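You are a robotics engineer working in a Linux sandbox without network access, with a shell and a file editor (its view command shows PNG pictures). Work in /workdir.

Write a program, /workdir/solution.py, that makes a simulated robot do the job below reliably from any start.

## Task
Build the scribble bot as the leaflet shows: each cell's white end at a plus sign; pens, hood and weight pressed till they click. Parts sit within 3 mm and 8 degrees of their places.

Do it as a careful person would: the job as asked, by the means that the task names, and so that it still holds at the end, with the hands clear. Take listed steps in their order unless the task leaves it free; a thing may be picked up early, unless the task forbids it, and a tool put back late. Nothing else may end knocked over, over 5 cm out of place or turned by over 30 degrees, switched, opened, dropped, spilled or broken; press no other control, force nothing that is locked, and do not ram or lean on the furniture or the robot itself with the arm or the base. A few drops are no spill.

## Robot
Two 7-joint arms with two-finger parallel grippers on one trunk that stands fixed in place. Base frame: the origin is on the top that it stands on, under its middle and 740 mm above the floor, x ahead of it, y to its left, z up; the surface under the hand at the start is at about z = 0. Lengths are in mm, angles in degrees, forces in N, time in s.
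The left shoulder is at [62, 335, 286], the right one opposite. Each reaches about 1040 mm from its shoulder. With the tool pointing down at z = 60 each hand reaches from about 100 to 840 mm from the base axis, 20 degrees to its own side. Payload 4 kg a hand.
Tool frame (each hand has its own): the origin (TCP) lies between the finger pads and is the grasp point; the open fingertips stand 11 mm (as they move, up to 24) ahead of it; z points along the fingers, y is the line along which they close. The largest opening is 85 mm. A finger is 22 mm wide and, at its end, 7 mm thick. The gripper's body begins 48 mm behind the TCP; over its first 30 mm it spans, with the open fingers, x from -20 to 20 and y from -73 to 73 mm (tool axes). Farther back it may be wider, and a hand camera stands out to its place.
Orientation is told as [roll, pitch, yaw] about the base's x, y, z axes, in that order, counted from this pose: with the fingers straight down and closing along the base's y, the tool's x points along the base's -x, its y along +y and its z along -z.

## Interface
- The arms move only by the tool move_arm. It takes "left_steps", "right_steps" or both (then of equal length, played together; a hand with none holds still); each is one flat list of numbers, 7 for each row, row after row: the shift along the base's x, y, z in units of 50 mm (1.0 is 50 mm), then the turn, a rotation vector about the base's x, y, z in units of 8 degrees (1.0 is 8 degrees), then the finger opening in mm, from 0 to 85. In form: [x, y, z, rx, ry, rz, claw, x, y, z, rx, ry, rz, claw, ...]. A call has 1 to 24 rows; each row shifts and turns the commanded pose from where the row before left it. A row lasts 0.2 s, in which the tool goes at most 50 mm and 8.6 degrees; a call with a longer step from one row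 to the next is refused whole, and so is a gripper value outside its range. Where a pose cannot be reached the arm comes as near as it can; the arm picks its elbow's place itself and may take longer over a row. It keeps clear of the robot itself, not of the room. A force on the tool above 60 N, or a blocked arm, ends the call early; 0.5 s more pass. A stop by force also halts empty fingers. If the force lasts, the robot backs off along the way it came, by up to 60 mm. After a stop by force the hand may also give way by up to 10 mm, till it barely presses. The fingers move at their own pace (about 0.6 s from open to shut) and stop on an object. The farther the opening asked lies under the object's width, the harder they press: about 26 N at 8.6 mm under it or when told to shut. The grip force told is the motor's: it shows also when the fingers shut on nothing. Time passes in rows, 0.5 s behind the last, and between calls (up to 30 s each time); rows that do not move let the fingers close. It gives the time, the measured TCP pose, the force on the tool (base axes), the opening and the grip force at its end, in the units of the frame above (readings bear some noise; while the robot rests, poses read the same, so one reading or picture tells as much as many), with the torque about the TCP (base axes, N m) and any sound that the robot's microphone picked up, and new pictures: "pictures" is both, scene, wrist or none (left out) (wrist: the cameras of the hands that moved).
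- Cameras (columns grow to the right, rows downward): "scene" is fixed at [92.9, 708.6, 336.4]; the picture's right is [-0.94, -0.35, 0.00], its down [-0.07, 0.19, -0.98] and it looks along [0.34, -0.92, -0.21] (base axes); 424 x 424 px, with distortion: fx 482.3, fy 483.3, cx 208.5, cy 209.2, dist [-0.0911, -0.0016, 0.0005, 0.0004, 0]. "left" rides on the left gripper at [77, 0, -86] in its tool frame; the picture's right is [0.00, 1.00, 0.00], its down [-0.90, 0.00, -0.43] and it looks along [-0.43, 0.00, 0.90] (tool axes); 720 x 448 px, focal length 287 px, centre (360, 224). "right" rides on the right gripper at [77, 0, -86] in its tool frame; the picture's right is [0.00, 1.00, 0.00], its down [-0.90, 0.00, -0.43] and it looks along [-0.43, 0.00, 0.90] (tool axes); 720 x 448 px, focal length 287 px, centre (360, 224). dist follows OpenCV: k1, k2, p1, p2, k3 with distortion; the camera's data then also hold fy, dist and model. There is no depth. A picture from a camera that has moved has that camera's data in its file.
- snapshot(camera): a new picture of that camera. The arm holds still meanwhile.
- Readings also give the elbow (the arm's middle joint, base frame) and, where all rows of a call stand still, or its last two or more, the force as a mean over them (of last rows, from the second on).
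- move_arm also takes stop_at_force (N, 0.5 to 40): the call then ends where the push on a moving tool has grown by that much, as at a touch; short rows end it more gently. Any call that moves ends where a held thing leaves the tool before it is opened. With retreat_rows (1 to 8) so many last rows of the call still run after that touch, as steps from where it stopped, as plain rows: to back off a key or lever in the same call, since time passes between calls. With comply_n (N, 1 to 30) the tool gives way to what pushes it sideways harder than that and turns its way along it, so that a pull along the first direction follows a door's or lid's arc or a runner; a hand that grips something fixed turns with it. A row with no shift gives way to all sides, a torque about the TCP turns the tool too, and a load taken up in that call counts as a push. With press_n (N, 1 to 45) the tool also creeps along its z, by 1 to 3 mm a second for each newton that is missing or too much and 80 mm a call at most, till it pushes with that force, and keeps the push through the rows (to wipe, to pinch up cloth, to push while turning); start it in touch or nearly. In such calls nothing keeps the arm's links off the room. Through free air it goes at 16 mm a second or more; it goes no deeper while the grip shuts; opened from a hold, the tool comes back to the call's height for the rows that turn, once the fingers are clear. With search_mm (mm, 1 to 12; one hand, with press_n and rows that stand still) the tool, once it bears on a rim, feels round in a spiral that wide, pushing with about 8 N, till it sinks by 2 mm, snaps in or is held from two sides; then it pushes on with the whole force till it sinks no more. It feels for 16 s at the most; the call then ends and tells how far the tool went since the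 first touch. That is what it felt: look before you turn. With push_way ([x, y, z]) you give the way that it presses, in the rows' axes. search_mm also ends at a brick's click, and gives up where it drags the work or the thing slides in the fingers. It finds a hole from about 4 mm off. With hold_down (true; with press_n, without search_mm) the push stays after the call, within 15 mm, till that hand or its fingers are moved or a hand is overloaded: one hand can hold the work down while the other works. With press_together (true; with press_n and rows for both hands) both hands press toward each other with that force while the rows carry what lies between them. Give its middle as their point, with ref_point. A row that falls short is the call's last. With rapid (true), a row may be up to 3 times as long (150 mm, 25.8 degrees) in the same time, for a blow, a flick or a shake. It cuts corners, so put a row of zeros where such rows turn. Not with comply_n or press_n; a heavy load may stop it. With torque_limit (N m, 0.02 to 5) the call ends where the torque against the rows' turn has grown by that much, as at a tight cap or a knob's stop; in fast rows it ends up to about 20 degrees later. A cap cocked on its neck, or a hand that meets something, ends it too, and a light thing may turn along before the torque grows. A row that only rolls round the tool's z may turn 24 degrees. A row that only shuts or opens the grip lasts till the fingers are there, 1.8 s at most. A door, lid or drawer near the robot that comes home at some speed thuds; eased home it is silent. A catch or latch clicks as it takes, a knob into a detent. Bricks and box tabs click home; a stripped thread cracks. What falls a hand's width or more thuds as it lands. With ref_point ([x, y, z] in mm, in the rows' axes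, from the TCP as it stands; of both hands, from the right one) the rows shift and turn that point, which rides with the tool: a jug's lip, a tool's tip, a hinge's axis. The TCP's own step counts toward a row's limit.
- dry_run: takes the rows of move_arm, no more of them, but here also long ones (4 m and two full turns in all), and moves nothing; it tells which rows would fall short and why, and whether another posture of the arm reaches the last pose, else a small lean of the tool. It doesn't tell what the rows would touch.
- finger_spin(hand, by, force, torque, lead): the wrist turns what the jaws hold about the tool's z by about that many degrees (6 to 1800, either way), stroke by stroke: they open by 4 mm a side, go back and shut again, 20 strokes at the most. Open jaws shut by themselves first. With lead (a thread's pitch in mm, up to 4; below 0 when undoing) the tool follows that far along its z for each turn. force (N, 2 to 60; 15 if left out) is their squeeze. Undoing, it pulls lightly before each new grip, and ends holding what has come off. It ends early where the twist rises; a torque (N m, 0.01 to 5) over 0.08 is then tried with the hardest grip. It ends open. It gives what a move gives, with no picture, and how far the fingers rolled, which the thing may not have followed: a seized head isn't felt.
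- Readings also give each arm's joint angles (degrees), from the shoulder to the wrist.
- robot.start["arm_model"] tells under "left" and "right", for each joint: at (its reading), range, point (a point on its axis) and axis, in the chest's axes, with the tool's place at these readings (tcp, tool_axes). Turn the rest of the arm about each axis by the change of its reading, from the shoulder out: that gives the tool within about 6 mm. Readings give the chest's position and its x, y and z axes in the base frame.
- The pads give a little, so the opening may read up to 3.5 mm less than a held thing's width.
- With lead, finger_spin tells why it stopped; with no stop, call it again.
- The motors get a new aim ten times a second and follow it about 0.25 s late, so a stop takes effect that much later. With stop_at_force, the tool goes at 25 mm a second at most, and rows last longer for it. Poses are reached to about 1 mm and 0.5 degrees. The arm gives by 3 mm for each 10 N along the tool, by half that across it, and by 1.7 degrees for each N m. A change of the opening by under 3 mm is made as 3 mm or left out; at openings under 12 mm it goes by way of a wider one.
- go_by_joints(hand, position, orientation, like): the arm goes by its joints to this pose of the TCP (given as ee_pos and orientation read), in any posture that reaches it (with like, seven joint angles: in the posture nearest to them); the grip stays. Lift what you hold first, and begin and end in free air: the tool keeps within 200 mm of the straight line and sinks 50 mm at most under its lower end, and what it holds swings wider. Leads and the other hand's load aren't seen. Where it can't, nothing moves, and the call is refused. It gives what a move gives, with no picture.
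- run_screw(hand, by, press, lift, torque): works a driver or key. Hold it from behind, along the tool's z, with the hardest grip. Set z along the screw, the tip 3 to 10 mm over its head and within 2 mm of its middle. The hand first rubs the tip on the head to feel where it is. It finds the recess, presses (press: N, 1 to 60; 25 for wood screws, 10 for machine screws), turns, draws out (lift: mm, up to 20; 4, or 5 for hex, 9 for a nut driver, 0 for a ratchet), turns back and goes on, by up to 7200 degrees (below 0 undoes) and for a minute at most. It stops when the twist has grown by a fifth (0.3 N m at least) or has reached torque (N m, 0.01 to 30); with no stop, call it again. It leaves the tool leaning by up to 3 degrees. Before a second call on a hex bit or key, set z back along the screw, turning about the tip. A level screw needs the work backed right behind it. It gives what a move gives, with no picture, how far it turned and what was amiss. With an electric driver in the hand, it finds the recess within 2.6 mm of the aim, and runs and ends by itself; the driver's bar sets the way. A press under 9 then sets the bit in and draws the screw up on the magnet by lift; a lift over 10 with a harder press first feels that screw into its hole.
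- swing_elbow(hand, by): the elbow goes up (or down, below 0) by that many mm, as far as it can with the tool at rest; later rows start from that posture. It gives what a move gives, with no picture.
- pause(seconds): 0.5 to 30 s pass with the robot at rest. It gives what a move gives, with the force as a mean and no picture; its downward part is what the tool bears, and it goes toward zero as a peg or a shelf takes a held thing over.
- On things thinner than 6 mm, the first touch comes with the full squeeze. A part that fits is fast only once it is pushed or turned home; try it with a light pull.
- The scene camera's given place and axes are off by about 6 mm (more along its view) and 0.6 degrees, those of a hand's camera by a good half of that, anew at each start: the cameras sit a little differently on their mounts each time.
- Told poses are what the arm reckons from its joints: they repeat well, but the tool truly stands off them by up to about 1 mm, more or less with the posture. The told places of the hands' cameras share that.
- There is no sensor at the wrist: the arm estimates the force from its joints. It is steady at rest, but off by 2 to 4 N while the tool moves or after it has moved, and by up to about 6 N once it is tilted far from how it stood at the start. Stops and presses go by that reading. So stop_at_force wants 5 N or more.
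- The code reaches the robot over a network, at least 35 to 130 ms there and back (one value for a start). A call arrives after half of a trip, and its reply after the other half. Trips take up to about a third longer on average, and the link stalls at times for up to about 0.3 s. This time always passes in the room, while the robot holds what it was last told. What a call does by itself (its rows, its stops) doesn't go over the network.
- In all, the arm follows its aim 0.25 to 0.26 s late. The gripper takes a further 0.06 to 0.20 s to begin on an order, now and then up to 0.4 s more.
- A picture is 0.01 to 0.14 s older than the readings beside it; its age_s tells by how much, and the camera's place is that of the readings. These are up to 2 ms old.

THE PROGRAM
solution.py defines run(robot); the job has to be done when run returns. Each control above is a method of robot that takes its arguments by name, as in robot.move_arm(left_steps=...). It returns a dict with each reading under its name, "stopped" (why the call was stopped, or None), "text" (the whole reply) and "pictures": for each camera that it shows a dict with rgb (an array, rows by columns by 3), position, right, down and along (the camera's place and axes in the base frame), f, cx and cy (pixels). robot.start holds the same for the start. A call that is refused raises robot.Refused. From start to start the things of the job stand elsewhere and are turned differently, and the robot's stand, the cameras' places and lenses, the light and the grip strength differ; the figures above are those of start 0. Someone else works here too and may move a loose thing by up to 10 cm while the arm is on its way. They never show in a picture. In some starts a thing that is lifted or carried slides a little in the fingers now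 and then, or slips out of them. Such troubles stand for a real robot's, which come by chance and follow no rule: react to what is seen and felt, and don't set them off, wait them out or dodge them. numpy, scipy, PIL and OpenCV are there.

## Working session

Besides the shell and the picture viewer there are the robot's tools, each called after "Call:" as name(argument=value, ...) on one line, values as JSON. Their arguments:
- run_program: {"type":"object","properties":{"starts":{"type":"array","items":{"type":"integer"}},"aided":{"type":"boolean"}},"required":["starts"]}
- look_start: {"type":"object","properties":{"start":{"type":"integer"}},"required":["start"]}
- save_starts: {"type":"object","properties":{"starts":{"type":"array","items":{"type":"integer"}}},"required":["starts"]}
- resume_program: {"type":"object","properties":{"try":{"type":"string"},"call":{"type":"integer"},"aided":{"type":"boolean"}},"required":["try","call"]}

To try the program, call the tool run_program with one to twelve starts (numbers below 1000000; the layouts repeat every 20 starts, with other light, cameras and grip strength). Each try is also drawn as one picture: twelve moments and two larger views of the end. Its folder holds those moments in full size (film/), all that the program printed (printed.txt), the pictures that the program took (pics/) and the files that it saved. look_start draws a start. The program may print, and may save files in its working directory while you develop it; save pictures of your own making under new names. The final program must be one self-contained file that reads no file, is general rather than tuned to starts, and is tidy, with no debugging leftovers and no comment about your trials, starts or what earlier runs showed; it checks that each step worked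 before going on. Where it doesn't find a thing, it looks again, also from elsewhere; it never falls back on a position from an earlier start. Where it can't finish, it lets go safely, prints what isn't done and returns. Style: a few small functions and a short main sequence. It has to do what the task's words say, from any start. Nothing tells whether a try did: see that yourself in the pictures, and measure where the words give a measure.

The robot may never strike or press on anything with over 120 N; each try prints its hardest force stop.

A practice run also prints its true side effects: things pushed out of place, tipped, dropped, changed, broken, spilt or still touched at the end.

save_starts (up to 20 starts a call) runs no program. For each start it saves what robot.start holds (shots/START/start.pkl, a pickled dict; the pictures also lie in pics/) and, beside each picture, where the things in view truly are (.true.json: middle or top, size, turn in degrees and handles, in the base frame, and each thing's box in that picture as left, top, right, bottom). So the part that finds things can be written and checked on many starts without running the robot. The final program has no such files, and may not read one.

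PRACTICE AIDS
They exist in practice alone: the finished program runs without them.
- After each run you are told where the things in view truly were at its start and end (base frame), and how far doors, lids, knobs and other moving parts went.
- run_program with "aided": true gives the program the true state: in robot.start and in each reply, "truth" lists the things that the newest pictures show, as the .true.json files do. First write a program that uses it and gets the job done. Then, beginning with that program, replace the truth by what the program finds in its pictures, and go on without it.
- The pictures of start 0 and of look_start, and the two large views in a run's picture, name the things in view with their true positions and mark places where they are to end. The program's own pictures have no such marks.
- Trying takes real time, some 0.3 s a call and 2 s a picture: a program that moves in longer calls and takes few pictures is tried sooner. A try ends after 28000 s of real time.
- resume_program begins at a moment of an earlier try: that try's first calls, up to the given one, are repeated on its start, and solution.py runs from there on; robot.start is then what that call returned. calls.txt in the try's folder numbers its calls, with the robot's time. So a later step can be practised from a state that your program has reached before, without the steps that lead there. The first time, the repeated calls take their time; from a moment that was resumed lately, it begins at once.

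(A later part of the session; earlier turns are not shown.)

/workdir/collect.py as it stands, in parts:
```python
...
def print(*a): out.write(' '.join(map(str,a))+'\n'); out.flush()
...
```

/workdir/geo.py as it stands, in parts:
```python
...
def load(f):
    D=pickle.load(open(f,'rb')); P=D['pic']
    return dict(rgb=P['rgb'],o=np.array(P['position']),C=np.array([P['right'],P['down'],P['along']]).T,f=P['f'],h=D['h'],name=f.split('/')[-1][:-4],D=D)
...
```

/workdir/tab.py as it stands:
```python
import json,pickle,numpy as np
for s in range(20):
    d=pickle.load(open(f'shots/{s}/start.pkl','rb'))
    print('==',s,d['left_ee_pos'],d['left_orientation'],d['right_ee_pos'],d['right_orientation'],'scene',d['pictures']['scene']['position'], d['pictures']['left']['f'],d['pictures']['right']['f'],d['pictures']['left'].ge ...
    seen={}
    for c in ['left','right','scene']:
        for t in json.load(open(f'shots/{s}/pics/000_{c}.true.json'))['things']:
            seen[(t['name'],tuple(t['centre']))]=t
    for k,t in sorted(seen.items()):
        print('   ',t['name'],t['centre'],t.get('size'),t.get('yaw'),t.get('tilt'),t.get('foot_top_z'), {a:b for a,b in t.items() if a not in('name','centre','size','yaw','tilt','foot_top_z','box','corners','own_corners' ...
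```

```bash
cd /workdir && cat src/a_head.py src/b_hand.py collect.py
```

```text
"""Builds the scribble bot: cells, motor, hood, pens and weight, in the leaflet's order.

Parts are found by colour and measured by fitting their shapes to the hand cameras' pictures.
Lengths are in mm, angles in degrees, forces in N; poses are in the robot's base frame.
"""
from collections import namedtuple

import cv2
import numpy as np
from scipy.optimize import least_squares
from scipy.spatial.transform import Rotation

UP = np.array([0., 0., 1.])


class Trouble(Exception):
    """A step did not work."""


# ---------------------------------------------------------------- geometry

def unit(v):
    return v / (np.linalg.norm(v, axis=-1, keepdims=True) + 1e-9)


def turn(vector):
    """Rotation matrix of a rotation vector in degrees."""
    return Rotation.from_rotvec(np.asarray(vector, float), degrees=True).as_matrix()


def heading(v):
    return np.degrees(np.arctan2(v[1], v[0]))


def wrapped(degrees):
    return (degrees + 180) % 360 - 180


def angle(a, b):
    return np.degrees(np.arccos(np.clip(unit(a) @ unit(b), -1, 1)))


def swing(a, b):
    """The shortest rotation that takes direction a to direction b."""
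    return turn(unit(np.cross(a, b) + [1e-7, 0, 0]) * angle(a, b))


class Pose(namedtuple('Pose', 'p R')):
    """A frame: its origin and its axes as columns."""

    def __call__(self, points):
        return np.asarray(points, float) @ self.R.T + self.p

    def __matmul__(self, other):
        return Pose(self(other.p), self.R @ other.R)

    def inverse(self):
        return Pose(-self.p @ self.R, self.R.T)

    def moved(self, shift, rotation=(0, 0, 0)):
        return Pose(self.p + shift, turn(rotation) @ self.R)

    def at_height(self, z):
        return Pose(np.r_[self.p[:2], z], self.R)

    @property
    def axis(self):
        return self.R[:, 2]


def pointing_down(position, yaw, lean=0):
    """A tool pose with the fingers down, leant about the line along which they close."""
    return Pose(np.asarray(position, float), turn(UP * yaw) @ turn([0, 180 + lean, 0]))


# ---------------------------------------------------------------- the hands

class Hand:
    """One arm: its readings, its commanded pose and its camera's calibration."""

    def __init__(self, robot, side):
        self.robot, self.side = robot, side
        self.sign = 1 if side == 'left' else -1
        start = robot.start
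        self.shoulder = np.add(start['chest position'], start['arm_model'][side]['point'][1])
        self.read(start)
        self.aim, self.opening = self.pose, min(self.width, 85)
        self.mount = self.pose.inverse() @ camera_pose(start['pictures'][side])
        self.lens = np.zeros(7)  # corrections to the camera's place, turn and focal length

    def read(self, reply):
        angles = Rotation.from_euler('xyz', reply[self.side + '_orientation'], degrees=True)
        self.pose = Pose(np.array(reply[self.side + '_ee_pos']), angles.as_matrix() @ turn([0, 180, 0]))
        self.width = reply[self.side + '_grip_width']
        self.force = np.array(reply[self.side + '_wrist_force'])
        self.reply = reply

    def wrist_turn(self, pose):
        """How far the wrist is turned at a pose, 0 to 360: it can't pass through 0."""
        return self.sign * (heading(pose.R[:, 1]) - 90 - heading(pose.p - self.shoulder)) % 360

    def rows(self, path, step=45, arc=8):
        """Rows through the poses of a path, turning the way round that the wrist allows."""
        rows, last = [], self.aim
        wrist = 180 - self.reply[self.side + '_joint angles'][6]
        wrist += wrapped(self.wrist_turn(last) - wrist)
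        for pose in path:
            change = wrapped(heading(pose.R[:, 1]) - heading(last.R[:, 1]))
            wrist += self.sign * (change - heading(pose.p - self.shoulder) + heading(last.p - self.shoulder))
            if abs(wrist - 180) > 180 and abs(change) + np.linalg.norm(pose.p[:2] - last.p[:2]) > 20:
                unwind = -360 * np.sign(wrist - 180)
                wrist, change = wrist + unwind, change + self.sign * unwind
            tilt = Rotation.from_matrix(turn(-UP * change) @ pose.R @ last.R.T).as_rotvec(degrees=True)
            sweep = abs(change) + np.linalg.norm(tilt)
            n = int(max(1, np.ceil(np.linalg.norm(pose.p - last.p) / step), np.ceil(sweep / arc)))
            ways = [turn(UP * change * k / n) @ turn(tilt * k / n) for k in range(n + 1)]
            for a, b in zip(ways, ways[1:]):
                rotation = Rotation.from_matrix(b @ a.T).as_rotvec(degrees=True)
                rows.append([*(pose.p - last.p) / n / 50, *rotation / 8, self.opening])
            last = pose
        return rows

    def steps(self, rows):
        return {self.side + '_steps': [float(value) for row in rows for value in row]}

    def can_follow(self, path):
        rows = self.rows(path, step=400, arc=60)
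        try:
            return 'fall short' not in self.robot.dry_run(**self.steps(rows))['text']
        except self.robot.Refused:
            return False

    def move(self, *path, opening=None, step=45, rest=0, **options):
        """Follows a path, then rests for some rows. Tells whether it got through unhindered."""
        self.opening = self.opening if opening is None else float(np.clip(opening, 0, 85))
        rows = self.rows(path, step) + [[0] * 6 + [self.opening]] * rest
        for first in range(0, len(rows), 24):
            self.read(self.robot.move_arm(**self.steps(rows[first:first + 24]), **options))
            done = not self.reply['stopped'] and 'out of reach' not in self.reply['text']
            if not done:
                break
        self.aim = path[-1] if path else self.aim
        error = Rotation.from_matrix(self.pose.R @ self.aim.R.T).as_rotvec(degrees=True)
        trust = 1 if not done or np.linalg.norm(self.pose.p - self.aim.p) > 1.5 else 0.3
        self.aim = self.aim.moved(trust * (self.pose.p - self.aim.p), trust * error)
        return done

    def look(self):
        self.read(self.robot.pause(seconds=0.5))
        return View(self, self.robot.snapshot(camera=self.side)['pictures'][self.side])


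def camera_pose(picture):
    axes = np.array([picture['right'], picture['down'], picture['along']]).T
    return Pose(np.array(picture['position']), Rotation.from_matrix(axes).as_matrix())


import pickle
class View:
    n=0
    def __init__(s,hand,pic):
        s.d=dict(pic={k:v for k,v in pic.items() if k!='rgb'},side=hand.side,pose=tuple(hand.pose),width=hand.width,mount=tuple(hand.mount),truth=hand.reply.get('truth')); s.rgb=pic['rgb']
out=open('out.txt','w')
def print(*a): out.write(' '.join(map(str,a))+'\n'); out.flush()
def run(robot):
    global out; out=open('out.txt','w')
    H={s:Hand(robot,s) for s in('left','right')}; LOG=[]; ext=[0,0]
    T=robot.start['truth']; B=np.r_[[t for t in T if 'deck' in t['name']][0]['centre'][:2],0]+[0,7,0]
    seen={}
    def go(h,*p,**k):
        ok=h.move(*p,**k); e=h.reply[h.side+'_elbow'][1]-B[1]; ext[0]=min(ext[0],e); ext[1]=max(ext[1],e)
        print(h.side,h.reply['t'],h.pose.p,h.reply[h.side+'_joint angles'],h.reply[h.side+'_elbow'])
        if not ok: print('FAIL',h.side,p[-1].p,h.reply['stopped'],[l for l in h.reply['text'].split('\n') if 'reach' in l])
        return ok
    def shot(h,tag):
        p0=h.pose.p; h.read(robot.pause(seconds=0.5)); r=robot.snapshot(camera=h.side); h.reply['truth']=r['truth']
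        v=View(h,r['pictures'][h.side]); v.d['tag']=tag; v.d['file']=f'v{len(LOG):02d}_{tag}.png'; cv2.imwrite(v.d['file'],v.rgb[...,::-1]); LOG.append(v.d)
        v.d['drift']=h.pose.p-p0; v.d['err']=h.pose.p-h.aim.p
        for t in r['truth']:
            if any(k in t['name'] for k in('cell','motor','weight')): seen[t['name'],tuple(t['centre'])]=t
    def park(h): go(h,pointing_down([400,B[1]+h.sign*450,380],130*h.sign))
    def sight(at,dist,yaw,lean):
        P=pointing_down([0,0,0],yaw,lean); return Pose(at-P(np.array([77,0,-87])+dist*np.array([-.22,0,.975])),P.R)
    park(H['right']); park(H['left'])
    for h in H.values():
        az=heading(B-h.shoulder)
        for k,(t,lean) in enumerate([(45,20),(135,-15),(225,20),(315,0)]):
            go(h,sight(B+[0,0,70],195,az+h.sign*t,lean),opening=85); shot(h,'cal')
        for dx,dy in [(-10,10),(70,170),(-70,330)]:
            go(h,pointing_down(B+[dx,h.sign*(dy+43),272],90*h.sign,20)); shot(h,'survey')
        park(h)
    parts=list(seen.values())+[t for t in LOG[4]['truth'] if 'blue felt' in t['name']]
    last=None
    for t in sorted(parts,key=lambda t:t['centre'][1]):
        c=np.array(t['centre']); opts=[]
        for h in H.values():
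            for yaw in range(0,360,30):
                path=[pointing_down(np.r_[c[:2],150 if c[2]<50 else 175]+turn(UP*yaw)@[d,0,0],yaw) for d in(80,-25)]
                dist=[np.linalg.norm(p.p+[0,0,310]-h.shoulder) for p in path]
                if min(dist)>255 and max(dist)<725 and max(p.p[0] for p in path)<B[0]+200:
                    opts.append((abs(h.wrist_turn(path[0])-150)+300*(h.sign*c[1]<0)+np.random.rand()*150,h,path))
        for cost,h,path in sorted(opts,key=lambda o:o[0])[:8]:
            if last not in(None,h): park(last); last=None
            path=[h.aim.at_height(max(h.aim.p[2],180)),path[0].at_height(180)]+path
            if h.can_follow(path):
                go(h,*path[:3]); shot(h,t['name'].split()[-1]); go(h,path[3]); shot(h,t['name'].split()[-1]); last=h; break
            print('dry no',t['name'],c,h.side,h.wrist_turn(path[2]))
        else: print('NO LOOK',t)
    pickle.dump(LOG,open('log.pkl','wb')); print('elbows',ext,'drift',np.abs([l['drift'] for l in LOG]).max(0),'err',np.std([l['err'] for l in LOG],0))
```

```bash
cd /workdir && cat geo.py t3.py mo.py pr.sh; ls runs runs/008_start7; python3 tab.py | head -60
```

```text
from dev0 import *
import glob,re
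from scipy.ndimage import map_coordinates
def load(f):
    D=pickle.load(open(f,'rb')); P=D['pic']
    return dict(rgb=P['rgb'],o=np.array(P['position']),C=np.array([P['right'],P['down'],P['along']]).T,f=P['f'],h=D['h'],name=f.split('/')[-1][:-4],D=D)
def proj(v,X):
    q=(np.asarray(X,float)-v['o'])@v['C']; return q[...,:2]/q[...,2:]*v['f']+[360,224]
def ortho(v,c,z,half=80,s=5):
    a=np.arange(-half,half,1/s); X,Y=np.meshgrid(c[0]+a,c[1]+a,indexing='ij')
    u=proj(v,np.stack([X,Y,X*0+z],-1)).astype('f4')
    return cv2.remap(v['rgb'],u[...,0],u[...,1],cv2.INTER_CUBIC)
from scipy.optimize import least_squares
def ring(c,r,z,n=36):
    a=np.arange(n)*2*np.pi/n
    return np.c_[c[0]+r*np.cos(a),c[1]+r*np.sin(a),z+0*a],np.c_[-np.sin(a),np.cos(a),0*a]
def seg(a,b,n):
    a,b=np.array(a,float),np.array(b,float); t=(np.arange(n)+.5)[:,None]/n
    return a+(b-a)*t,np.tile((b-a)/np.linalg.norm(b-a),(n,1))
def feat(v):
    if 'lab' not in v: v['lab']=cv2.GaussianBlur(np.sqrt(v['rgb'].astype('f4')),(0,0),.7)
    return v['lab']
def edges(v,X,T,reach):
    u=proj(v,X); t=proj(v,X+.1*T)-u; t/=np.linalg.norm(t,axis=1,keepdims=True)+1e-9; n=t[:,::-1]*[1,-1]
    s=np.arange(-reach-.5,reach+.51,.25); g=(u[:,None]+s[:,None]*n[:,None]).astype('f4')
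    pr=sum(cv2.remap(feat(v),*(g+k*t[:,None].astype('f4')).transpose(2,0,1).copy(),cv2.INTER_CUBIC) for k in(-1,0,1))/3
    d=np.linalg.norm(pr[:,4:]-pr[:,:-4],axis=2); s=s[2:-2]
    pk=np.zeros_like(d); pk[:,1:-1]=d[:,1:-1]*((d[:,1:-1]>=d[:,2:])&(d[:,1:-1]>=d[:,:-2]))
    k=np.argmax(pk*np.exp(-.5*(s/(reach*.7))**2),1); i=np.arange(len(k)); kk=np.clip(k,1,len(s)-2)
    a,b,c=d[i,kk-1],d[i,kk],d[i,kk+1]; off=s[kk]+.25*np.clip(.5*(a-c)/(a-2*b+c-1e-9),-1,1)
    ok=(pk[i,k]>.25)&(u[:,0]>3)&(u[:,0]<716)&(u[:,1]>3)&(u[:,1]<444)
    return u+off[:,None]*n,n,ok*np.minimum(1,pk[i,k]/.8)
def draw(v,X,sc=4,pad=15,extra=None):
    u=proj(v,X); x0,y0=np.maximum(u.min(0)-pad,0).astype(int); x1,y1=(u.max(0)+pad).astype(int)
    im=cv2.resize(v['rgb'][y0:y1,x0:x1,::-1],None,fx=sc,fy=sc,interpolation=cv2.INTER_CUBIC)
    for p in (u-[x0,y0]+.5)*sc-.5: cv2.circle(im,(int(round(p[0])),int(round(p[1]))),1,(255,0,255),-1)
    return im
def tile(ims,cols,out):
    h=max(i.shape[0] for i in ims); w=max(i.shape[1] for i in ims)
    ims=[np.pad(i,((0,h-i.shape[0]),(0,w-i.shape[1]),(0,0))) for i in ims]
    while len(ims)%cols: ims.append(ims[0]*0)
    cv2.imwrite(out,np.vstack([np.hstack(ims[i:i+cols]) for i in range(0,len(ims),cols)]))
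def readings(run):
    rd=[]
    for l in open(run+'/printed.txt'):
        m=re.search(r' at \[(.*?)\] \[(.*?)\]',l)
        if m: rd.append((l[0],np.array(m[1].split(),float),np.array(m[2].split(','),float)))
    return rd
def eebased(v,rd):
    c=[(np.linalg.norm(v['o']-p-rot(*o)@[77,0,-87]),i) for i,(a,p,o) in enumerate(rd) if a==v['h'][0]]
    i=max(i for e,i in c if e<5); _,p,o=rd[i]; v['p']=p; v['R']=rot(*o); v['o']=p+v['R']@[77,0,-87]; return v
from geo import *
import sys
V=[load(f) for f in sorted(glob.glob('runs/004_start0/[LR]?.pkl'))]
rd=readings('runs/004_start0'); V=[eebased(v,rd) for v in V]
def plus(v,X):
    u=proj(v,X); x,y=u.round().astype(int); r=int(9*v['f']/np.linalg.norm(X-v['o']))
    if y-r<0 or y+r>447: return None
    c=v['rgb'][y-r:y+r+1,x-r:x+r+1].astype(float); red=1-c[...,1]/(c[...,0]+1); red=np.clip(red-np.median(red)-.08,0,None)
    m=red>.5*red.max(); 
    if red.max()<.15: return None
    m=cv2.dilate(m.astype('u1'),np.ones((3,3))); w=red*m; Y,Xx=np.mgrid[-r:r+1,-r:r+1]
    return np.array([x+(w*Xx).sum()/w.sum(),y+(w*Y).sum()/w.sum()])
G=dict(x0=330,y0=-50,zp=63.3,px=16,py1=14.2,py2=50.5,gy=-62,sx=48,sy=48.5,zs=74,ro=9.4,ri=6,cy=-22,zc=84,co=17.3,ci=14)
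K=list(G)
def model(g):
    o=np.array([g['x0'],g['y0']]); P=[]
    for c in [(0,g['gy']),(g['sx'],g['sy']),(-g['sx'],g['sy'])]:
        P+= [ring(o+c,g['ro'],g['zs'],24),ring(o+c,g['ri'],g['zs'],24)]
    P+=[ring(o+(0,g['cy']),g['co'],g['zc']),ring(o+(0,g['cy']),g['ci'],g['zc'])]
    return np.vstack([p[0] for p in P]),np.vstack([p[1] for p in P]),np.array([[o[0]-g['px'],o[1]+g['py1'],g['zp']],[o[0]+g['px'],o[1]+g['py2'],g['zp']]])
def cam(v,x,i):
    m=x[len(K)+7*(v['h']=='right'):][:7]; w=dict(v); w['o']=v['o']+v['C']@m[:3]+x[len(K)+14+3*i:][:3]; w['C']=v['C']@Ro.from_rotvec(np.radians(m[3:6])).as_matrix(); w['f']=v['f']*(1+m[6]/100); return w
x=np.r_[list(G.values()),np.zeros(14+3*len(V))].astype(float); x0=x.copy()
for v in V: feat(v)
pts=[[plus(v,p) for p in model(G)[2]] for v in V]
for it,reach in enumerate([0,3,2,2,1.5,1.5,1.5,1.5]):
    g=dict(zip(K,x)); X,T,Q=model(g)
    E=[edges(cam(v,x,i),X,T,max(reach,1)) for i,v in enumerate(V)]
    def res(x,split=False):
        X,T,Q=model(dict(zip(K,x))); r=[];rp=[]
        for i,v in enumerate(V):
            w=cam(v,x,i); e,n,wt=E[i]
            r.append(((proj(w,X)-e)*n).sum(1)*wt*(reach>0))
            if v['name'][1] not in '37':
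              for q,p in zip(Q,pts[i]):
                if p is not None: rp.append(3*(proj(w,q)-p))
        if split: return r,rp
        return np.concatenate(r+rp+[(x-x0)[:len(K)]*.02,x[len(K):len(K)+14]*np.tile([.1,.1,.1,1,1,1,.3],2),x[len(K)+14:]*1])
    x=least_squares(res,x,loss='soft_l1',f_scale=.5,max_nfev=8).x
    r,rp=res(x,True); print(reach,np.sqrt(np.mean(np.concatenate(r)**2)),np.sqrt(np.mean(np.array(rp)**2))/3)
print({k:round(float(a),2) for k,a in zip(K,x)}); print(x[len(K):len(K)+14].reshape(2,7)); print(x[len(K)+14:].reshape(-1,3).T)
X,T,Q=model(dict(zip(K,x)))
tile([draw(cam(V[i],x,i),np.vstack([X,Q]),3) for i in (1,3,4,11,14,16)],3,'v/a.png')
pickle.dump(x[len(K):len(K)+14].reshape(2,7),open('cal0.pkl','wb'))
import sys,cv2,numpy as np
# mo.py out cols scale file[:x0,y0,x1,y1][@r] ...
out,cols,sc=sys.argv[1],int(sys.argv[2]),float(sys.argv[3]); ims=[]
for a in sys.argv[4:]:
    r=a.endswith('@r'); a=a[:-2] if r else a
    f,_,c=a.partition(':'); im=cv2.imread(f)
    if c: x0,y0,x1,y1=map(int,c.split(',')); im=im[y0:y1,x0:x1]
    if r: im=im[::-1,::-1]
    im=cv2.resize(im,None,fx=sc,fy=sc,interpolation=cv2.INTER_CUBIC if sc>1 else cv2.INTER_AREA)
    cv2.putText(im,f.split('/')[-1][:-4],(3,12),0,.45,(0,255,255),1); ims.append(im)
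h=max(i.shape[0] for i in ims); w=max(i.shape[1] for i in ims)
ims=[np.pad(i,((0,h-i.shape[0]),(0,w-i.shape[1]),(0,0))) for i in ims]
while len(ims)%cols: ims.append(ims[0]*0)
cv2.imwrite(out,np.vstack([np.hstack(ims[i:i+cols]) for i in range(0,len(ims),cols)]))
#!/bin/bash
sed -E -e "s/'stops so far[^']*',? ?//g" -e 's/stopped in row [0-9]+ \([a-z]+ hand\): the force on the tool changed.*got.*/TOUCH/' -e 's/\[\]//' -e "s/'size': [^]]*\], //" -e 's/  +/ /g' -e 's/hand out of reach, approached as far as the arm can//' "$1/printed.txt" | cut -c1-${2:-210}
runs:
002_start1
003_start0
004_start0
005_start0
006_start0
007_start11
007_start7
008_start15
008_start5
008_start7

runs/008_start7:
calls.txt
film
film.png
log.pkl
out.txt
pics
printed.txt
solution.py
v00_cal.png
v01_cal.png
v02_cal.png
v03_cal.png
v04_survey.png
v05_survey.png
v06_survey.png
v07_cal.png
v08_cal.png
v09_cal.png
v10_cal.png
v11_survey.png
v12_survey.png
v13_survey.png
v14_weight.png
v15_weight.png
v16_hood.png
v17_hood.png
v18_motor.png
v19_motor.png
v20_cell.png
v21_cell.png
v22_pen.png
v23_pen.png
v24_cell.png
v25_cell.png
== 0 [362.7, 99.5, 385.5] [0.0, 0.0, 0.1] [458.5, -291.7, 330.6] [0.0, 0.0, 0.0] scene [ 92.9 708.6 336.4] 286.7 286.7 None (448, 720, 3)
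    blue club t-shirt [620.0, -462.0, 37.0] None None None None 
    blue felt pen [385.0, 160.0, 57.0] [16.0, 16.0, 90.0] -90.0 0 [12.0, 102.0] 
    blue project board [330.0, -50.0, 31.0] [640.0, 300.0, 62.0] -90.0 0 [0.0, 63.0] 
    bot deck [330.0, -57.0, 71.0] [136.0, 122.0, 27.0] -90.0 0 [57.0, 84.0] 
    bot leaflet [595.0, -71.0, 133.0] [420.0, 193.0, 265.0] -90.0 0 [0.0, 265.0] 
    green felt pen [385.0, 105.0, 57.0] [16.0, 16.0, 90.0] -90.0 0 [12.0, 102.0] 
    motor hood [380.0, -348.0, 29.0] [41.0, 41.0, 33.0] 31.0 0 [12.0, 45.0] 
    red felt pen [385.0, 215.0, 57.0] [16.0, 16.0, 90.0] -90.0 0 [12.0, 102.0] 
    round cell [261.0, 22.0, 19.0] [50.0, 14.0, 14.0] -129.0 0 [12.0, 26.0] 
    round cell [300.0, 177.0, 19.0] [50.0, 14.0, 14.0] 159.0 0 [12.0, 26.0] 
    shaker motor [405.0, -245.0, 41.0] [28.0, 28.0, 57.0] -164.0 0 [12.0, 70.0] 
    wobble weight [255.0, -282.0, 18.0] [32.0, 15.0, 12.0] 150.0 0 [12.0, 24.0] 
== 1 [382.8, 254.6, 381.2] [0.0, 0.0, 0.0] [373.4, -44.5, 336.1] [0.0, 0.0, 0.1] scene [-49.5 -65.8 976.4] 286.7 286.7 None (448, 720, 3)
    blue felt pen [385.0, 210.0, 57.0] [16.0, 16.0, 90.0] -90.0 0 [12.0, 102.0] 
    blue project board [330.0, 0.0, 31.0] [640.0, 300.0, 62.0] -90.0 0 [0.0, 63.0] 
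    bot deck [330.0, -7.0, 71.0] [136.0, 122.0, 27.0] -90.0 0 [57.0, 84.0] 
    bot leaflet [595.0, -7.0, 133.0] [420.0, 193.0, 265.0] -89.0 0 [0.0, 265.0] 
    green club t-shirt [619.0, 410.0, 35.0] None None None None 
    green felt pen [385.0, 155.0, 57.0] [16.0, 16.0, 90.0] -90.0 0 [12.0, 102.0] 
    motor hood [415.0, -298.0, 29.0] [41.0, 41.0, 33.0] -144.0 0 [12.0, 45.0] 
    red felt pen [385.0, 265.0, 57.0] [16.0, 16.0, 90.0] -90.0 0 [12.0, 102.0] 
    round cell [263.0, 121.0, 19.0] [50.0, 14.0, 14.0] 175.0 0 [12.0, 26.0] 
    round cell [304.0, 255.0, 20.0] [50.0, 14.0, 14.0] 168.0 3 [12.0, 28.0] 
    shaker motor [320.0, 151.0, 41.0] [28.0, 28.0, 57.0] -25.0 0 [12.0, 70.0] 
    wobble weight [216.0, -24.0, 18.0] [32.0, 15.0, 12.0] -2.0 0 [12.0, 24.0] 
== 2 [421.3, 185.1, 351.6] [0.0, 0.0, 0.0] [428.1, -167.5, 370.0] [0.1, 0.0, 0.1] scene [  88.1   79.2 1007. ] 286.7 286.7 None (448, 720, 3)
    blue felt pen [385.0, 210.0, 57.0] [16.0, 16.0, 90.0] -90.0 0 [12.0, 102.0] 
    blue project board [330.0, 0.0, 31.0] [640.0, 300.0, 62.0] -90.0 0 [0.0, 63.0] 
    bot deck [330.0, -7.0, 71.0] [136.0, 122.0, 27.0] -90.0 0 [57.0, 84.0] 
    bot leaflet [607.0, -4.0, 133.0] [420.0, 193.0, 265.0] -93.0 0 [0.0, 265.0] 
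    green club t-shirt [619.0, 410.0, 35.0] None None None None 
    green felt pen [385.0, 155.0, 57.0] [16.0, 16.0, 90.0] -90.0 0 [12.0, 102.0] 
    motor hood [456.0, -267.0, 29.0] [41.0, 41.0, 33.0] -68.0 0 [12.0, 45.0] 
    red felt pen [385.0, 265.0, 57.0] [16.0, 16.0, 90.0] -90.0 0 [12.0, 102.0] 
    round cell [231.0, 190.0, 19.0] [50.0, 14.0, 14.0] 121.0 0 [12.0, 26.0] 
    round cell [420.0, 232.0, 19.0] [50.0, 14.0, 14.0] -75.0 0 [12.0, 26.0] 
    shaker motor [466.0, -119.0, 41.0] [28.0, 28.0, 57.0] -151.0 0 [12.0, 70.0] 
    wobble weight [204.0, -33.0, 18.0] [32.0, 15.0, 12.0] 44.0 0 [12.0, 24.0] 
== 3 [485.5, 521.5, 327.7] [0.0, 0.0, 0.0] [375.4, 22.5, 370.2] [0.0, 0.0, 0.0] scene [   9.2  163.4 1044.3] 286.7 286.7 None (448, 720, 3)
    blue felt pen [385.0, 310.0, 57.0] [16.0, 16.0, 90.0] -90.0 0 [12.0, 102.0] 
    blue project board [330.0, 100.0, 31.0] [640.0, 300.0, 62.0] -90.0 0 [0.0, 63.0] 
    bot deck [330.0, 93.0, 71.0] [136.0, 122.0, 27.0] -90.0 0 [57.0, 84.0] 
    bot leaflet [602.0, 134.0, 133.0] [420.0, 193.0, 265.0] -91.0 0 [0.0, 265.0] 
    green club t-shirt [619.0, 510.0, 35.0] None None None None 
    green felt pen [385.0, 255.0, 57.0] [16.0, 16.0, 90.0] -90.0 0 [12.0, 102.0] 
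    motor hood [264.0, -4.0, 29.0] [41.0, 41.0, 33.0] -169.0 0 [12.0, 45.0] 
    red felt pen [385.0, 365.0, 57.0] [16.0, 16.0, 90.0] -90.0 0 [12.0, 102.0] 
    round cell [257.0, 178.0, 19.0] [50.0, 14.0, 14.0] -148.0 0 [12.0, 26.0] 
    round cell [319.0, 324.0, 19.0] [50.0, 14.0, 14.0] -116.0 0 [12.0, 26.0] 
    shaker motor [437.0, 59.0, 41.0] [28.0, 28.0, 57.0] 121.0 0 [12.0, 70.0] 
    wobble weight [292.0, -144.0, 18.0] [32.0, 15.0, 12.0] 173.0 0 [12.0, 24.0] 
== 4 [327.4, 185.7, 396.7] [0.0, 0.0, 0.1] [358.8, -115.9, 358.1] [0.1, -0.1, -0.1] scene [  36.6 -113.   971.3] 286.7 286.7 None (448, 720, 3)
    blue felt pen [385.0, 210.0, 57.0] [16.0, 16.0, 90.0] -90.0 0 [12.0, 102.0] 
    blue project board [330.0, 0.0, 31.0] [640.0, 300.0, 62.0] -90.0 0 [0.0, 63.0] 
    bot deck [330.0, -7.0, 71.0] [136.0, 122.0, 27.0] -90.0 0 [57.0, 84.0] 
    bot leaflet [600.0, 0.0, 133.0] [420.0, 193.0, 265.0] -90.0 0 [0.0, 265.0] 
    green felt pen [385.0, 155.0, 57.0] [16.0, 16.0, 90.0] -90.0 0 [12.0, 102.0] 
    motor hood [291.0, -260.0, 29.0] [41.0, 41.0, 33.0] 76.0 0 [12.0, 45.0] 
    red felt pen [385.0, 265.0, 57.0] [16.0, 16.0, 90.0] -90.0 0 [12.0, 102.0] Traceback (most recent call last):
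  File "/workdir/tab.py", line 4, in <module>
    print('==',s,d['left_ee_pos'],d['left_orientation'],d['right_ee_pos'],d['right_orientation'],'scene',d['pictures']['scene']['position'], d['pictures']['left']['f'],d['pictures']['right']['f'],d['pictures']['left'].get('dist'),d['pictures']['left']['rgb'].shape)
    ~~~~~^^^^^^^^^^^^^^^^^^^^^^^^^^^^^^^^^^^^^^^^^^^^^^^^^^^^^^^^^^^^^^^^^^^^^^^^^^^^^^^^^^^^^^^^^^^^^^^^^^^^^^^^^^^^^^^^^^^^^^^^^^^^^^^^^^^^^^^^^^^^^^^^^^^^^^^^^^^^^^^^^^^^^^^^^^^^^^^^^^^^^^^^^^^^^^^^^^^^^^^^^^^^^^^^^^^^^^^^^^^^^^^^^^^^^^^^^^^^^^^^^^^^^^^^^^^^^^^^
BrokenPipeError: [Errno 32] Broken pipe
```

View /workdir/start0/pics/000_left.png

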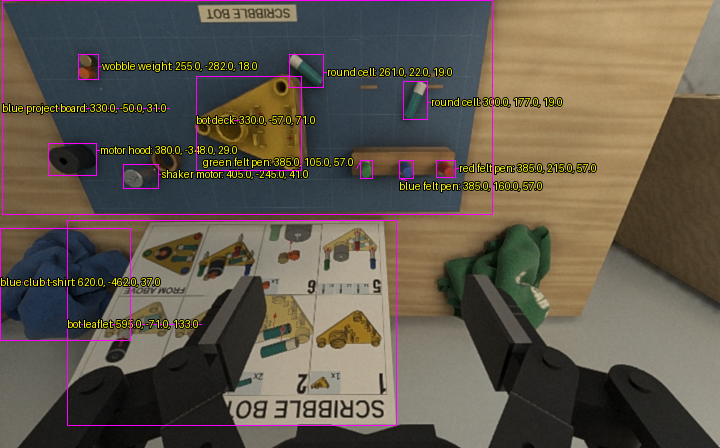

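```bash
cd /workdir && python3 mo.py v/a.png 3 0.7 runs/008_start7/v0[0-6]*.png runs/008_start7/v1[1-3]*.png runs/008_start7/v14*.png runs/008_start7/v15*.png; python3 - <<'E'
import pickle
for s in range(20):
    d=pickle.load(open(f'shots/{s}/start.pkl','rb'))
    print(s,d['left_joint angles'],d['right_joint angles'],d['left_ee_pos'],d['right_ee_pos'],d['chest position'])
print(d['arm_model'])
E
```

```text
0 [21.2, 10.1, -19.7, 81.6, 3.4, 88.9, 139.3] [-43.3, 32.8, -82.2, 86.4, 32.4, 88.8, 141.9] [362.7, 99.5, 385.5] [458.5, -291.7, 330.6] [0.1, -0.2, 285.6]
1 [-23.7, 4.4, -39.6, 89.4, 2.8, 87.2, 164.0] [34.7, 16.0, -10.3, 82.5, 2.8, 81.7, 135.2] [382.8, 254.6, 381.2] [373.4, -44.5, 336.1] [0.0, -0.1, 285.8]
2 [-2.9, 13.0, -31.5, 85.5, 6.8, 83.4, 151.2] [-6.6, 16.2, -41.5, 80.1, 10.6, 87.6, 145.9] [421.3, 185.1, 351.6] [428.1, -167.5, 370.0] [-0.1, 0.1, 285.8]
3 [0.3, 23.8, 38.9, 76.7, -14.7, 84.5, -142.5] [50.2, 22.1, 3.6, 67.2, -1.4, 90.7, 133.1] [485.5, 521.5, 327.7] [375.4, 22.5, 370.2] [-0.0, 0.2, 285.9]
4 [23.2, -1.3, -4.7, 91.3, -0.1, 90.0, 152.0] [17.2, 8.6, -21.6, 88.4, 3.1, 83.5, 141.0] [327.4, 185.7, 396.7] [358.8, -115.9, 358.1] [-0.0, 0.1, 285.7]
5 [116.1, -39.7, 70.6, 90.5, 38.1, 101.8, 138.4] [42.3, 14.6, 0.9, 72.3, -0.2, 93.1, 138.6] [411.6, 355.5, 372.2] [372.8, -49.8, 400.3] [0.0, 0.0, 285.9]
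6 [-3.1, 15.7, 37.1, 91.8, -9.8, 75.6, -138.5] [53.7, 26.4, 3.8, 62.3, -1.7, 91.4, 129.8] [410.0, 539.9, 302.0] [370.3, 64.4, 360.7] [0.0, 0.0, 285.8]
7 [32.4, 23.2, 64.0, 85.3, -20.9, 84.4, -148.3] [32.7, 15.5, -11.0, 88.4, 3.0, 76.5, 136.1] [478.6, 405.2, 328.1] [371.7, -57.2, 309.0] [-0.1, -0.1, 285.7]
8 [-6.8, 13.2, -34.4, 92.3, 7.6, 76.8, 151.3] [26.6, -1.2, -1.7, 90.1, -0.1, 91.1, 151.8] [416.7, 194.7, 316.0] [328.2, -183.2, 403.4] [-0.1, -0.0, 285.8]
9 [-7.7, 11.9, -35.3, 85.4, 6.9, 84.9, 152.4] [2.8, 21.7, -36.8, 84.7, 13.1, 78.0, 139.7] [415.7, 196.2, 361.3] [442.5, -125.1, 304.8] [0.1, -0.2, 285.8]
10 [-1.8, 13.8, -31.7, 84.6, 7.3, 83.6, 150.0] [4.8, 18.2, -31.6, 79.5, 9.6, 84.7, 144.0] [424.4, 177.2, 351.5] [439.4, -136.8, 349.6] [-0.0, 0.1, 285.8]
11 [-13.0, 13.3, -40.2, 94.6, 8.8, 75.3, 151.1] [7.3, 21.6, -31.7, 83.4, 11.3, 78.2, 140.5] [412.1, 204.9, 308.0] [444.4, -115.3, 305.3] [0.1, -0.1, 285.6]
12 [2.6, 1.6, -9.3, 91.8, 0.2, 86.7, 168.1] [9.7, 21.4, -29.5, 80.0, 10.5, 81.4, 140.9] [376.1, 263.6, 378.7] [446.6, -109.8, 323.2] [0.1, -0.0, 285.9]
13 [-44.7, 28.6, -77.1, 87.5, 27.8, 86.1, 147.3] [18.1, 10.1, -23.2, 82.4, 3.9, 88.3, 138.9] [452.7, 300.5, 330.1] [362.0, -102.1, 382.0] [0.2, 0.1, 285.8]
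14 [16.6, 11.2, -26.4, 83.5, 5.0, 86.4, 137.3] [-37.1, 34.8, -81.6, 81.5, 34.2, 92.1, 138.7] [363.2, 95.2, 370.7] [473.3, -267.5, 341.4] [0.0, 0.0, 285.9]
15 [35.4, 28.8, -6.4, 52.5, 3.1, 98.8, 139.4] [30.5, 25.6, 72.5, 79.7, -24.3, 91.9, -140.5] [459.6, 10.3, 393.9] [473.4, -438.5, 361.4] [0.1, -0.0, 285.7]
16 [16.0, 13.3, 43.4, 87.3, -9.2, 83.0, -152.2] [47.5, 19.8, 2.3, 67.7, -0.8, 92.6, 134.6] [438.2, 448.6, 345.9] [376.3, -0.0, 385.9] [-0.0, 0.0, 285.8]
17 [-40.6, 27.1, -72.1, 85.3, 25.6, 86.2, 148.7] [-1.4, 20.7, -41.1, 82.9, 13.6, 81.4, 140.1] [459.6, 290.1, 335.7] [439.4, -135.7, 325.8] [0.0, -0.1, 285.6]
18 [-13.9, 5.4, -30.9, 93.7, 2.9, 81.7, 162.7] [17.7, 9.3, -22.8, 80.7, 3.6, 90.7, 139.8] [388.6, 246.5, 350.6] [360.5, -107.8, 396.2] [-0.1, -0.1, 285.7]
19 [-8.2, 11.2, -34.8, 86.0, 6.4, 84.8, 153.4] [1.0, 20.0, -35.6, 88.0, 11.9, 75.8, 142.1] [413.5, 201.5, 361.8] [437.4, -141.3, 296.8] [-0.1, 0.1, 285.9]
{'left': {'at': [-8.2, 11.24, -34.76, 85.98, 6.4, 84.82, 153.35], 'range': [[-175.0, 175.0], [-126.0, 126.0], [-175.0, 175.0], [2.0, 145.0], [-175.0, 175.0], [-117.0, 117.0], [-175.0, 175.0]], 'point': [[60.0, 330.0, -128.3], [59.2, 335.3, 0.0], [98.9, 347.5, 206.4], [136.7, 347.6, 413.4], [319.5, 248.9, 395.2], [413.7, 201.5, 385.6], [413.5, 201.3, 218.1]], 'axis': [[0.0, 0.0, -1.0], [-0.1426, 0.9898, 0.0], [0.1929, 0.0278, 0.9808], [0.4364, 0.8929, -0.1111], [0.8902, -0.4464, -0.0909], [0.4482, 0.8939, 0.0], [-0.0006, 0.0003, -1.0]], 'slides': [False, False, False, False, False, False, False], 'tcp': [413.4, 201.4, 76.1], 'tool_axes': [[-1.0, -0.0003, 0.0006], [-0.0003, 1.0, 0.0003], [-0.0006, 0.0003, -1.0]]}, 'right': {'at': [1.02, 20.03, -35.58, 88.04, 11.87, 75.75, 142.14], 'range': [[-175.0, 175.0], [-126.0, 126.0], [-175.0, 175.0], [2.0, 145.0], [-175.0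, 175.0], [-117.0, 117.0], [-175.0, 175.0]], 'point': [[60.0, -330.0, -128.3], [60.1, -335.4, 0.0], [132.3, -340.5, 197.7], [200.7, -334.1, 396.6], [356.6, -204.9, 346.6], [437.5, -141.7, 320.5], [437.4, -141.6, 153.0]], 'axis': [[0.0, 0.0, 1.0], [-0.0179, 0.9998, 0.0], [-0.3425, -0.0061, -0.9395], [-0.5611, 0.8034, 0.1993], [-0.7649, -0.5952, 0.2463], [-0.6142, 0.7892, -0.0002], [0.0001, 0.0002, 1.0]], 'slides': [False, False, False, False, False, False, False], 'tcp': [437.4, -141.6, 11.0], 'tool_axes': [[-1.0, -0.0005, 0.0001], [-0.0005, 1.0, -0.0002], [-0.0001, -0.0002, -1.0]]}}
```

View /workdir/v/a.png

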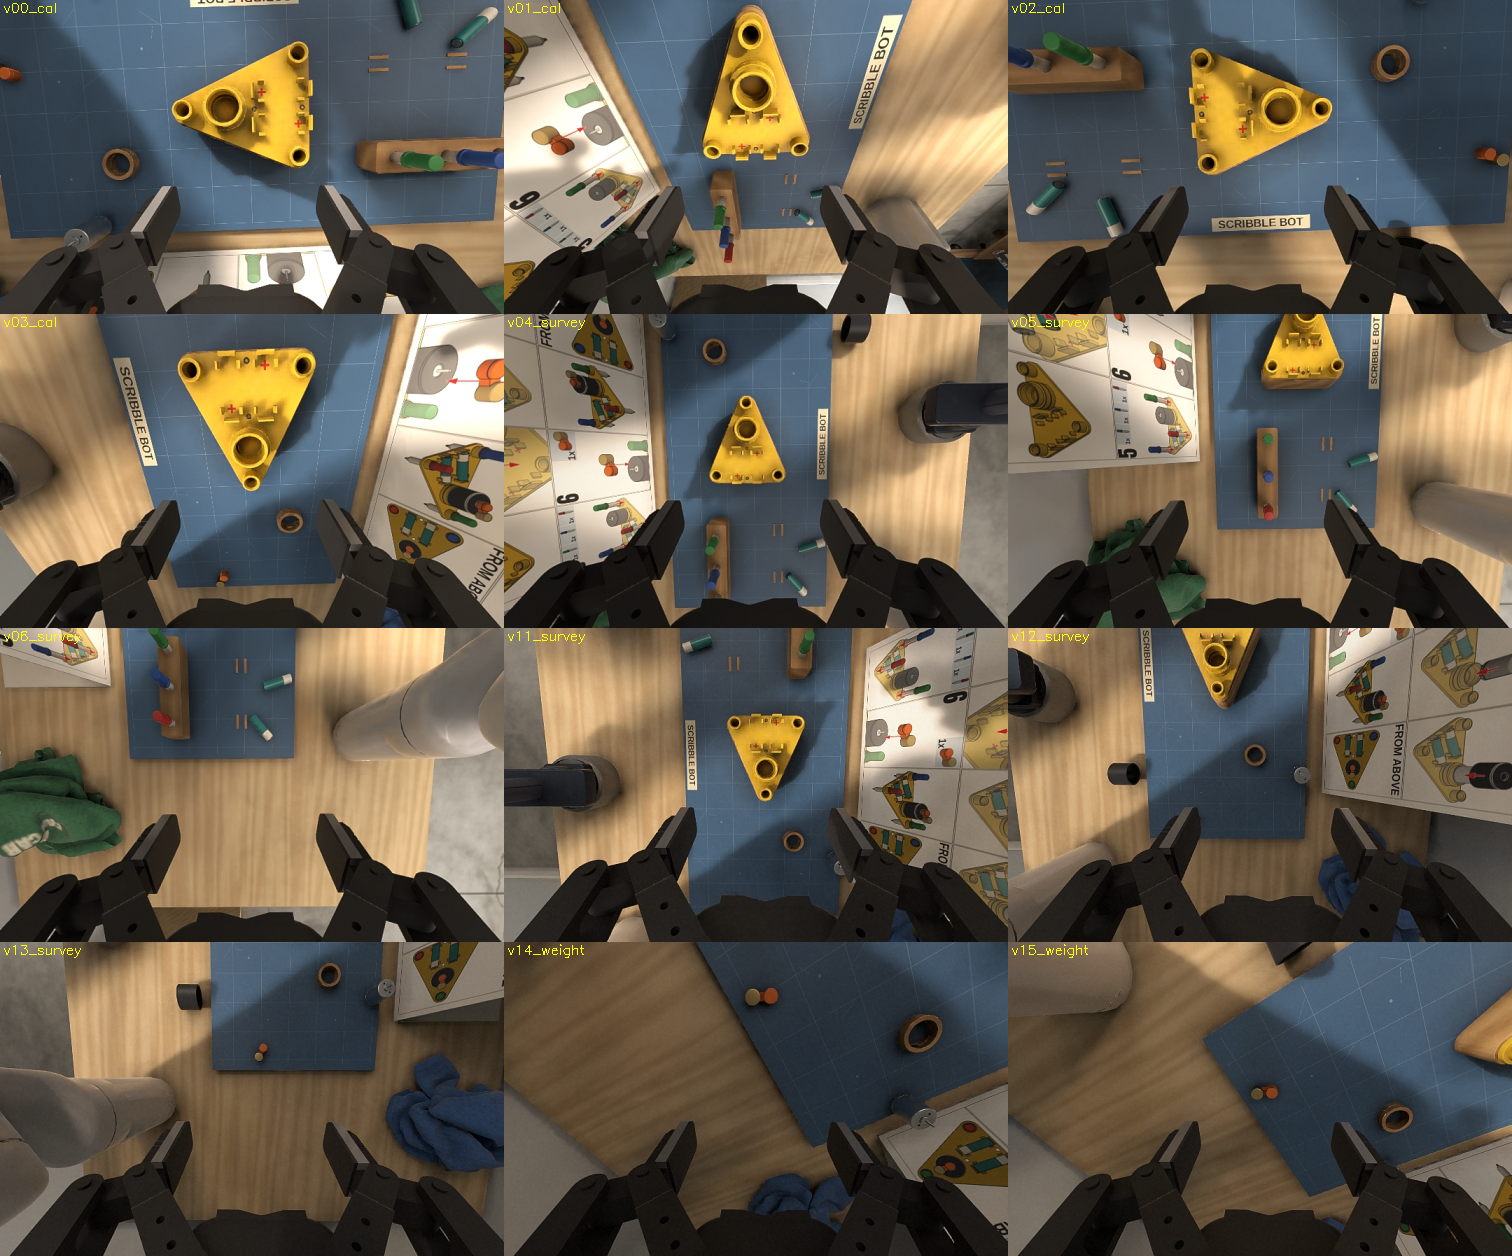

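```bash
cd /workdir && python3 - <<'E'
import json,glob,numpy as np
for s in range(20):
    T={}
    for f in glob.glob(f'shots/{s}/pics/*.true.json'):
        d=json.load(open(f)); d=d if isinstance(d,list) else d.get('things',d)
        for t in d:
            if 'centre' in t: T[t['name'],tuple(t['centre'])]=t
    B=np.array([t for t in T.values() if 'deck' in t['name']][0]['centre'])*[1,1,0]+[0,7,0]
    o=[]
    for k in('cell','motor','hood','weight','leaflet'):
        for t in T.values():
            if t['name'].endswith(k):
                c=np.array(t['centre'])-B; yaw=[v for kk,v in t.items() if 'yaw' in kk or 'turn' in kk]
                o.append(f"{k[0]}({c[0]:.0f},{c[1]:.0f},{c[2]:.0f};{yaw[0] if yaw else ''})")
    print(s,B[:2],' '.join(o))
print(t)
E
python3 mo.py v/a.png 4 1.5 $(ls runs/00[78]_start{11,15,5}/*motor.png 2>/dev/null | sed 's/$/:240,0,480,280/') runs/008_start7/v18*:240,0,480,280 2>&1 | tail -1; ls runs/007_start11
```

```text
0 [330. -50.] c(-30,227,19;159.0) c(-69,72,19;-129.0) m(75,-195,41;-164.0) h(50,-298,29;31.0) w(-75,-232,18;150.0) l(265,-21,133;-90.0)
1 [330.   0.] c(-26,255,20;168.0) c(-67,121,19;175.0) m(-10,151,41;-25.0) h(85,-298,29;-144.0) w(-114,-24,18;-2.0) l(265,-7,133;-89.0)
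2 [330.   0.] c(90,232,19;-75.0) c(-99,190,19;121.0) m(136,-119,41;-151.0) h(126,-267,29;-68.0) w(-126,-33,18;44.0) l(277,-4,133;-93.0)
3 [330. 100.] c(-11,224,19;-116.0) c(-73,78,19;-148.0) m(107,-41,41;121.0) h(-66,-104,29;-169.0) w(-38,-244,18;173.0) l(272,34,133;-91.0)
4 [330.   0.] c(-55,255,19;-90.0) c(-133,237,19;118.0) m(19,-143,41;-81.0) h(-39,-260,29;76.0) w(-83,27,18;-94.0) l(270,0,133;-90.0)
5 [280.  50.] c(-127,232,19;-74.0) c(-129,132,19;24.0) m(115,34,41;-68.0) h(138,-264,29;45.0) w(-56,-93,18;31.0) l(277,13,133;-93.0)
6 [280.  50.] c(-55,255,19;-90.0) c(-78,181,19;-79.0) m(1,116,41;-22.0) h(-80,-8,29;-129.0) w(30,-233,18;131.0) l(282,83,133;-90.0)
7 [330.  50.] c(-90,267,19;131.0) c(-118,190,19;-162.0) m(134,-194,41;37.0) h(-185,-195,20;-90.0) w(-60,-289,18;-117.0) l(277,-20,133;-90.0)
8 [330.   0.] c(-123,240,19;-14.0) c(-111,169,19;12.0) m(-15,-198,41;-46.0) h(-34,-287,29;-79.0) w(-113,-172,18;-29.0) l(278,12,133;-91.0)
9 [330.   0.] c(-91,251,19;-64.0) c(-81,136,19;-86.0) m(-46,-134,41;-34.0) h(-186,-203,20;88.0) w(-121,-137,18;2.0) l(276,-5,133;-87.0)
10 [330.   0.] c(91,275,19;104.0) c(-73,187,19;47.0) m(97,-116,41;76.0) h(9,-273,29;-99.0) w(-166,-160,7;105.0) l(274,45,133;-89.0)
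11 [330.   0.] c(-101,169,19;39.0) c(-128,68,19;58.0) m(181,-176,14;101.0) h(-117,-31,29;134.0) w(127,-253,18;-32.0) l(277,61,133;-87.0)
12 [330.   0.] c(-118,196,19;-85.0) c(-105,60,19;115.0) m(79,-130,41;78.0) h(-73,-73,29;42.0) w(-97,-281,18;3.0) l(278,-13,133;-92.0)
13 [330.   0.] c(85,317,19;-127.0) c(-101,235,19;29.0) m(122,90,41;-42.0) h(-43,-269,29;-76.0) w(79,-254,18;36.0) l(269,-5,133;-89.0)
14 [280. -50.] c(93,270,19;-109.0) c(29,247,19;-86.0) m(-20,-136,41;62.0) h(-130,-217,29;82.0) w(-75,48,18;119.0) l(270,-6,133;-90.0)
15 [ 330. -100.] c(-238,141,7;-57.0) c(-131,104,19;57.0) m(-21,-151,41;62.0) h(111,-268,29;132.0) w(-63,-256,18;55.0) l(264,51,133;-90.0)
16 [280.  50.] c(-55,255,19;-90.0) c(-118,239,19;-125.0) m(-11,112,41;77.0) h(84,-336,23;-53.0) w(-85,-22,18;120.0) l(275,33,133;-93.0)
17 [280. -50.] c(-84,264,19;111.0) c(-93,181,19;178.0) m(102,103,41;42.0) h(-95,-172,29;18.0) w(166,-248,7;93.0) l(270,0,133;-90.0)
18 [330.   0.] c(-126,179,19;-23.0) c(-143,108,19;31.0) m(115,48,41;129.0) h(51,-313,29;-168.0) w(-110,-225,18;83.0) l(279,-71,133;-89.0)
19 [330.   0.] c(-129,231,19;26.0) c(-89,49,19;121.0) m(100,-92,41;-14.0) h(-74,-149,29;-37.0) w(-22,-258,18;164.0) l(281,16,133;-91.0)
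{'name': 'green club t-shirt', 'centre': [619.0, 410.0, 35.0], 'corners': [[510.0, 478.0, 4.0], [591.0, 310.0, 6.0], [721.0, 347.0, 8.0], [657.0, 495.0, 10.0]], 'top_z': 126.0, 'own_corners': [[538.0, 415.0, 2.0], [614.0, 433.0, 1.0], [635.0, 312.0, 1.0], [558.0, 483.0, 3.0]], 'lies_open': 0.17, 'neck': [710.0, 358.0, 2.0], 'box': [413, 202, 535, 314]}
TypeError: 'NoneType' object is not subscriptable
calls.txt
film
film.png
log.pkl
pics
printed.txt
solution.py
v00_cal.png
v01_cal.png
v02_cal.png
v03_cal.png
v04_survey.png
v05_survey.png
v06_survey.png
v07_cal.png
v08_cal.png
v09_cal.png
v10_cal.png
v11_survey.png
v12_survey.png
v13_survey.png
v14_weight.png
v15_weight.png
v16_motor.png
v17_motor.png
v18_hood.png
v19_hood.png
v20_cell.png
v21_cell.png
v22_cell.png
v23_cell.png
v24_pen.png
v25_pen.png
```

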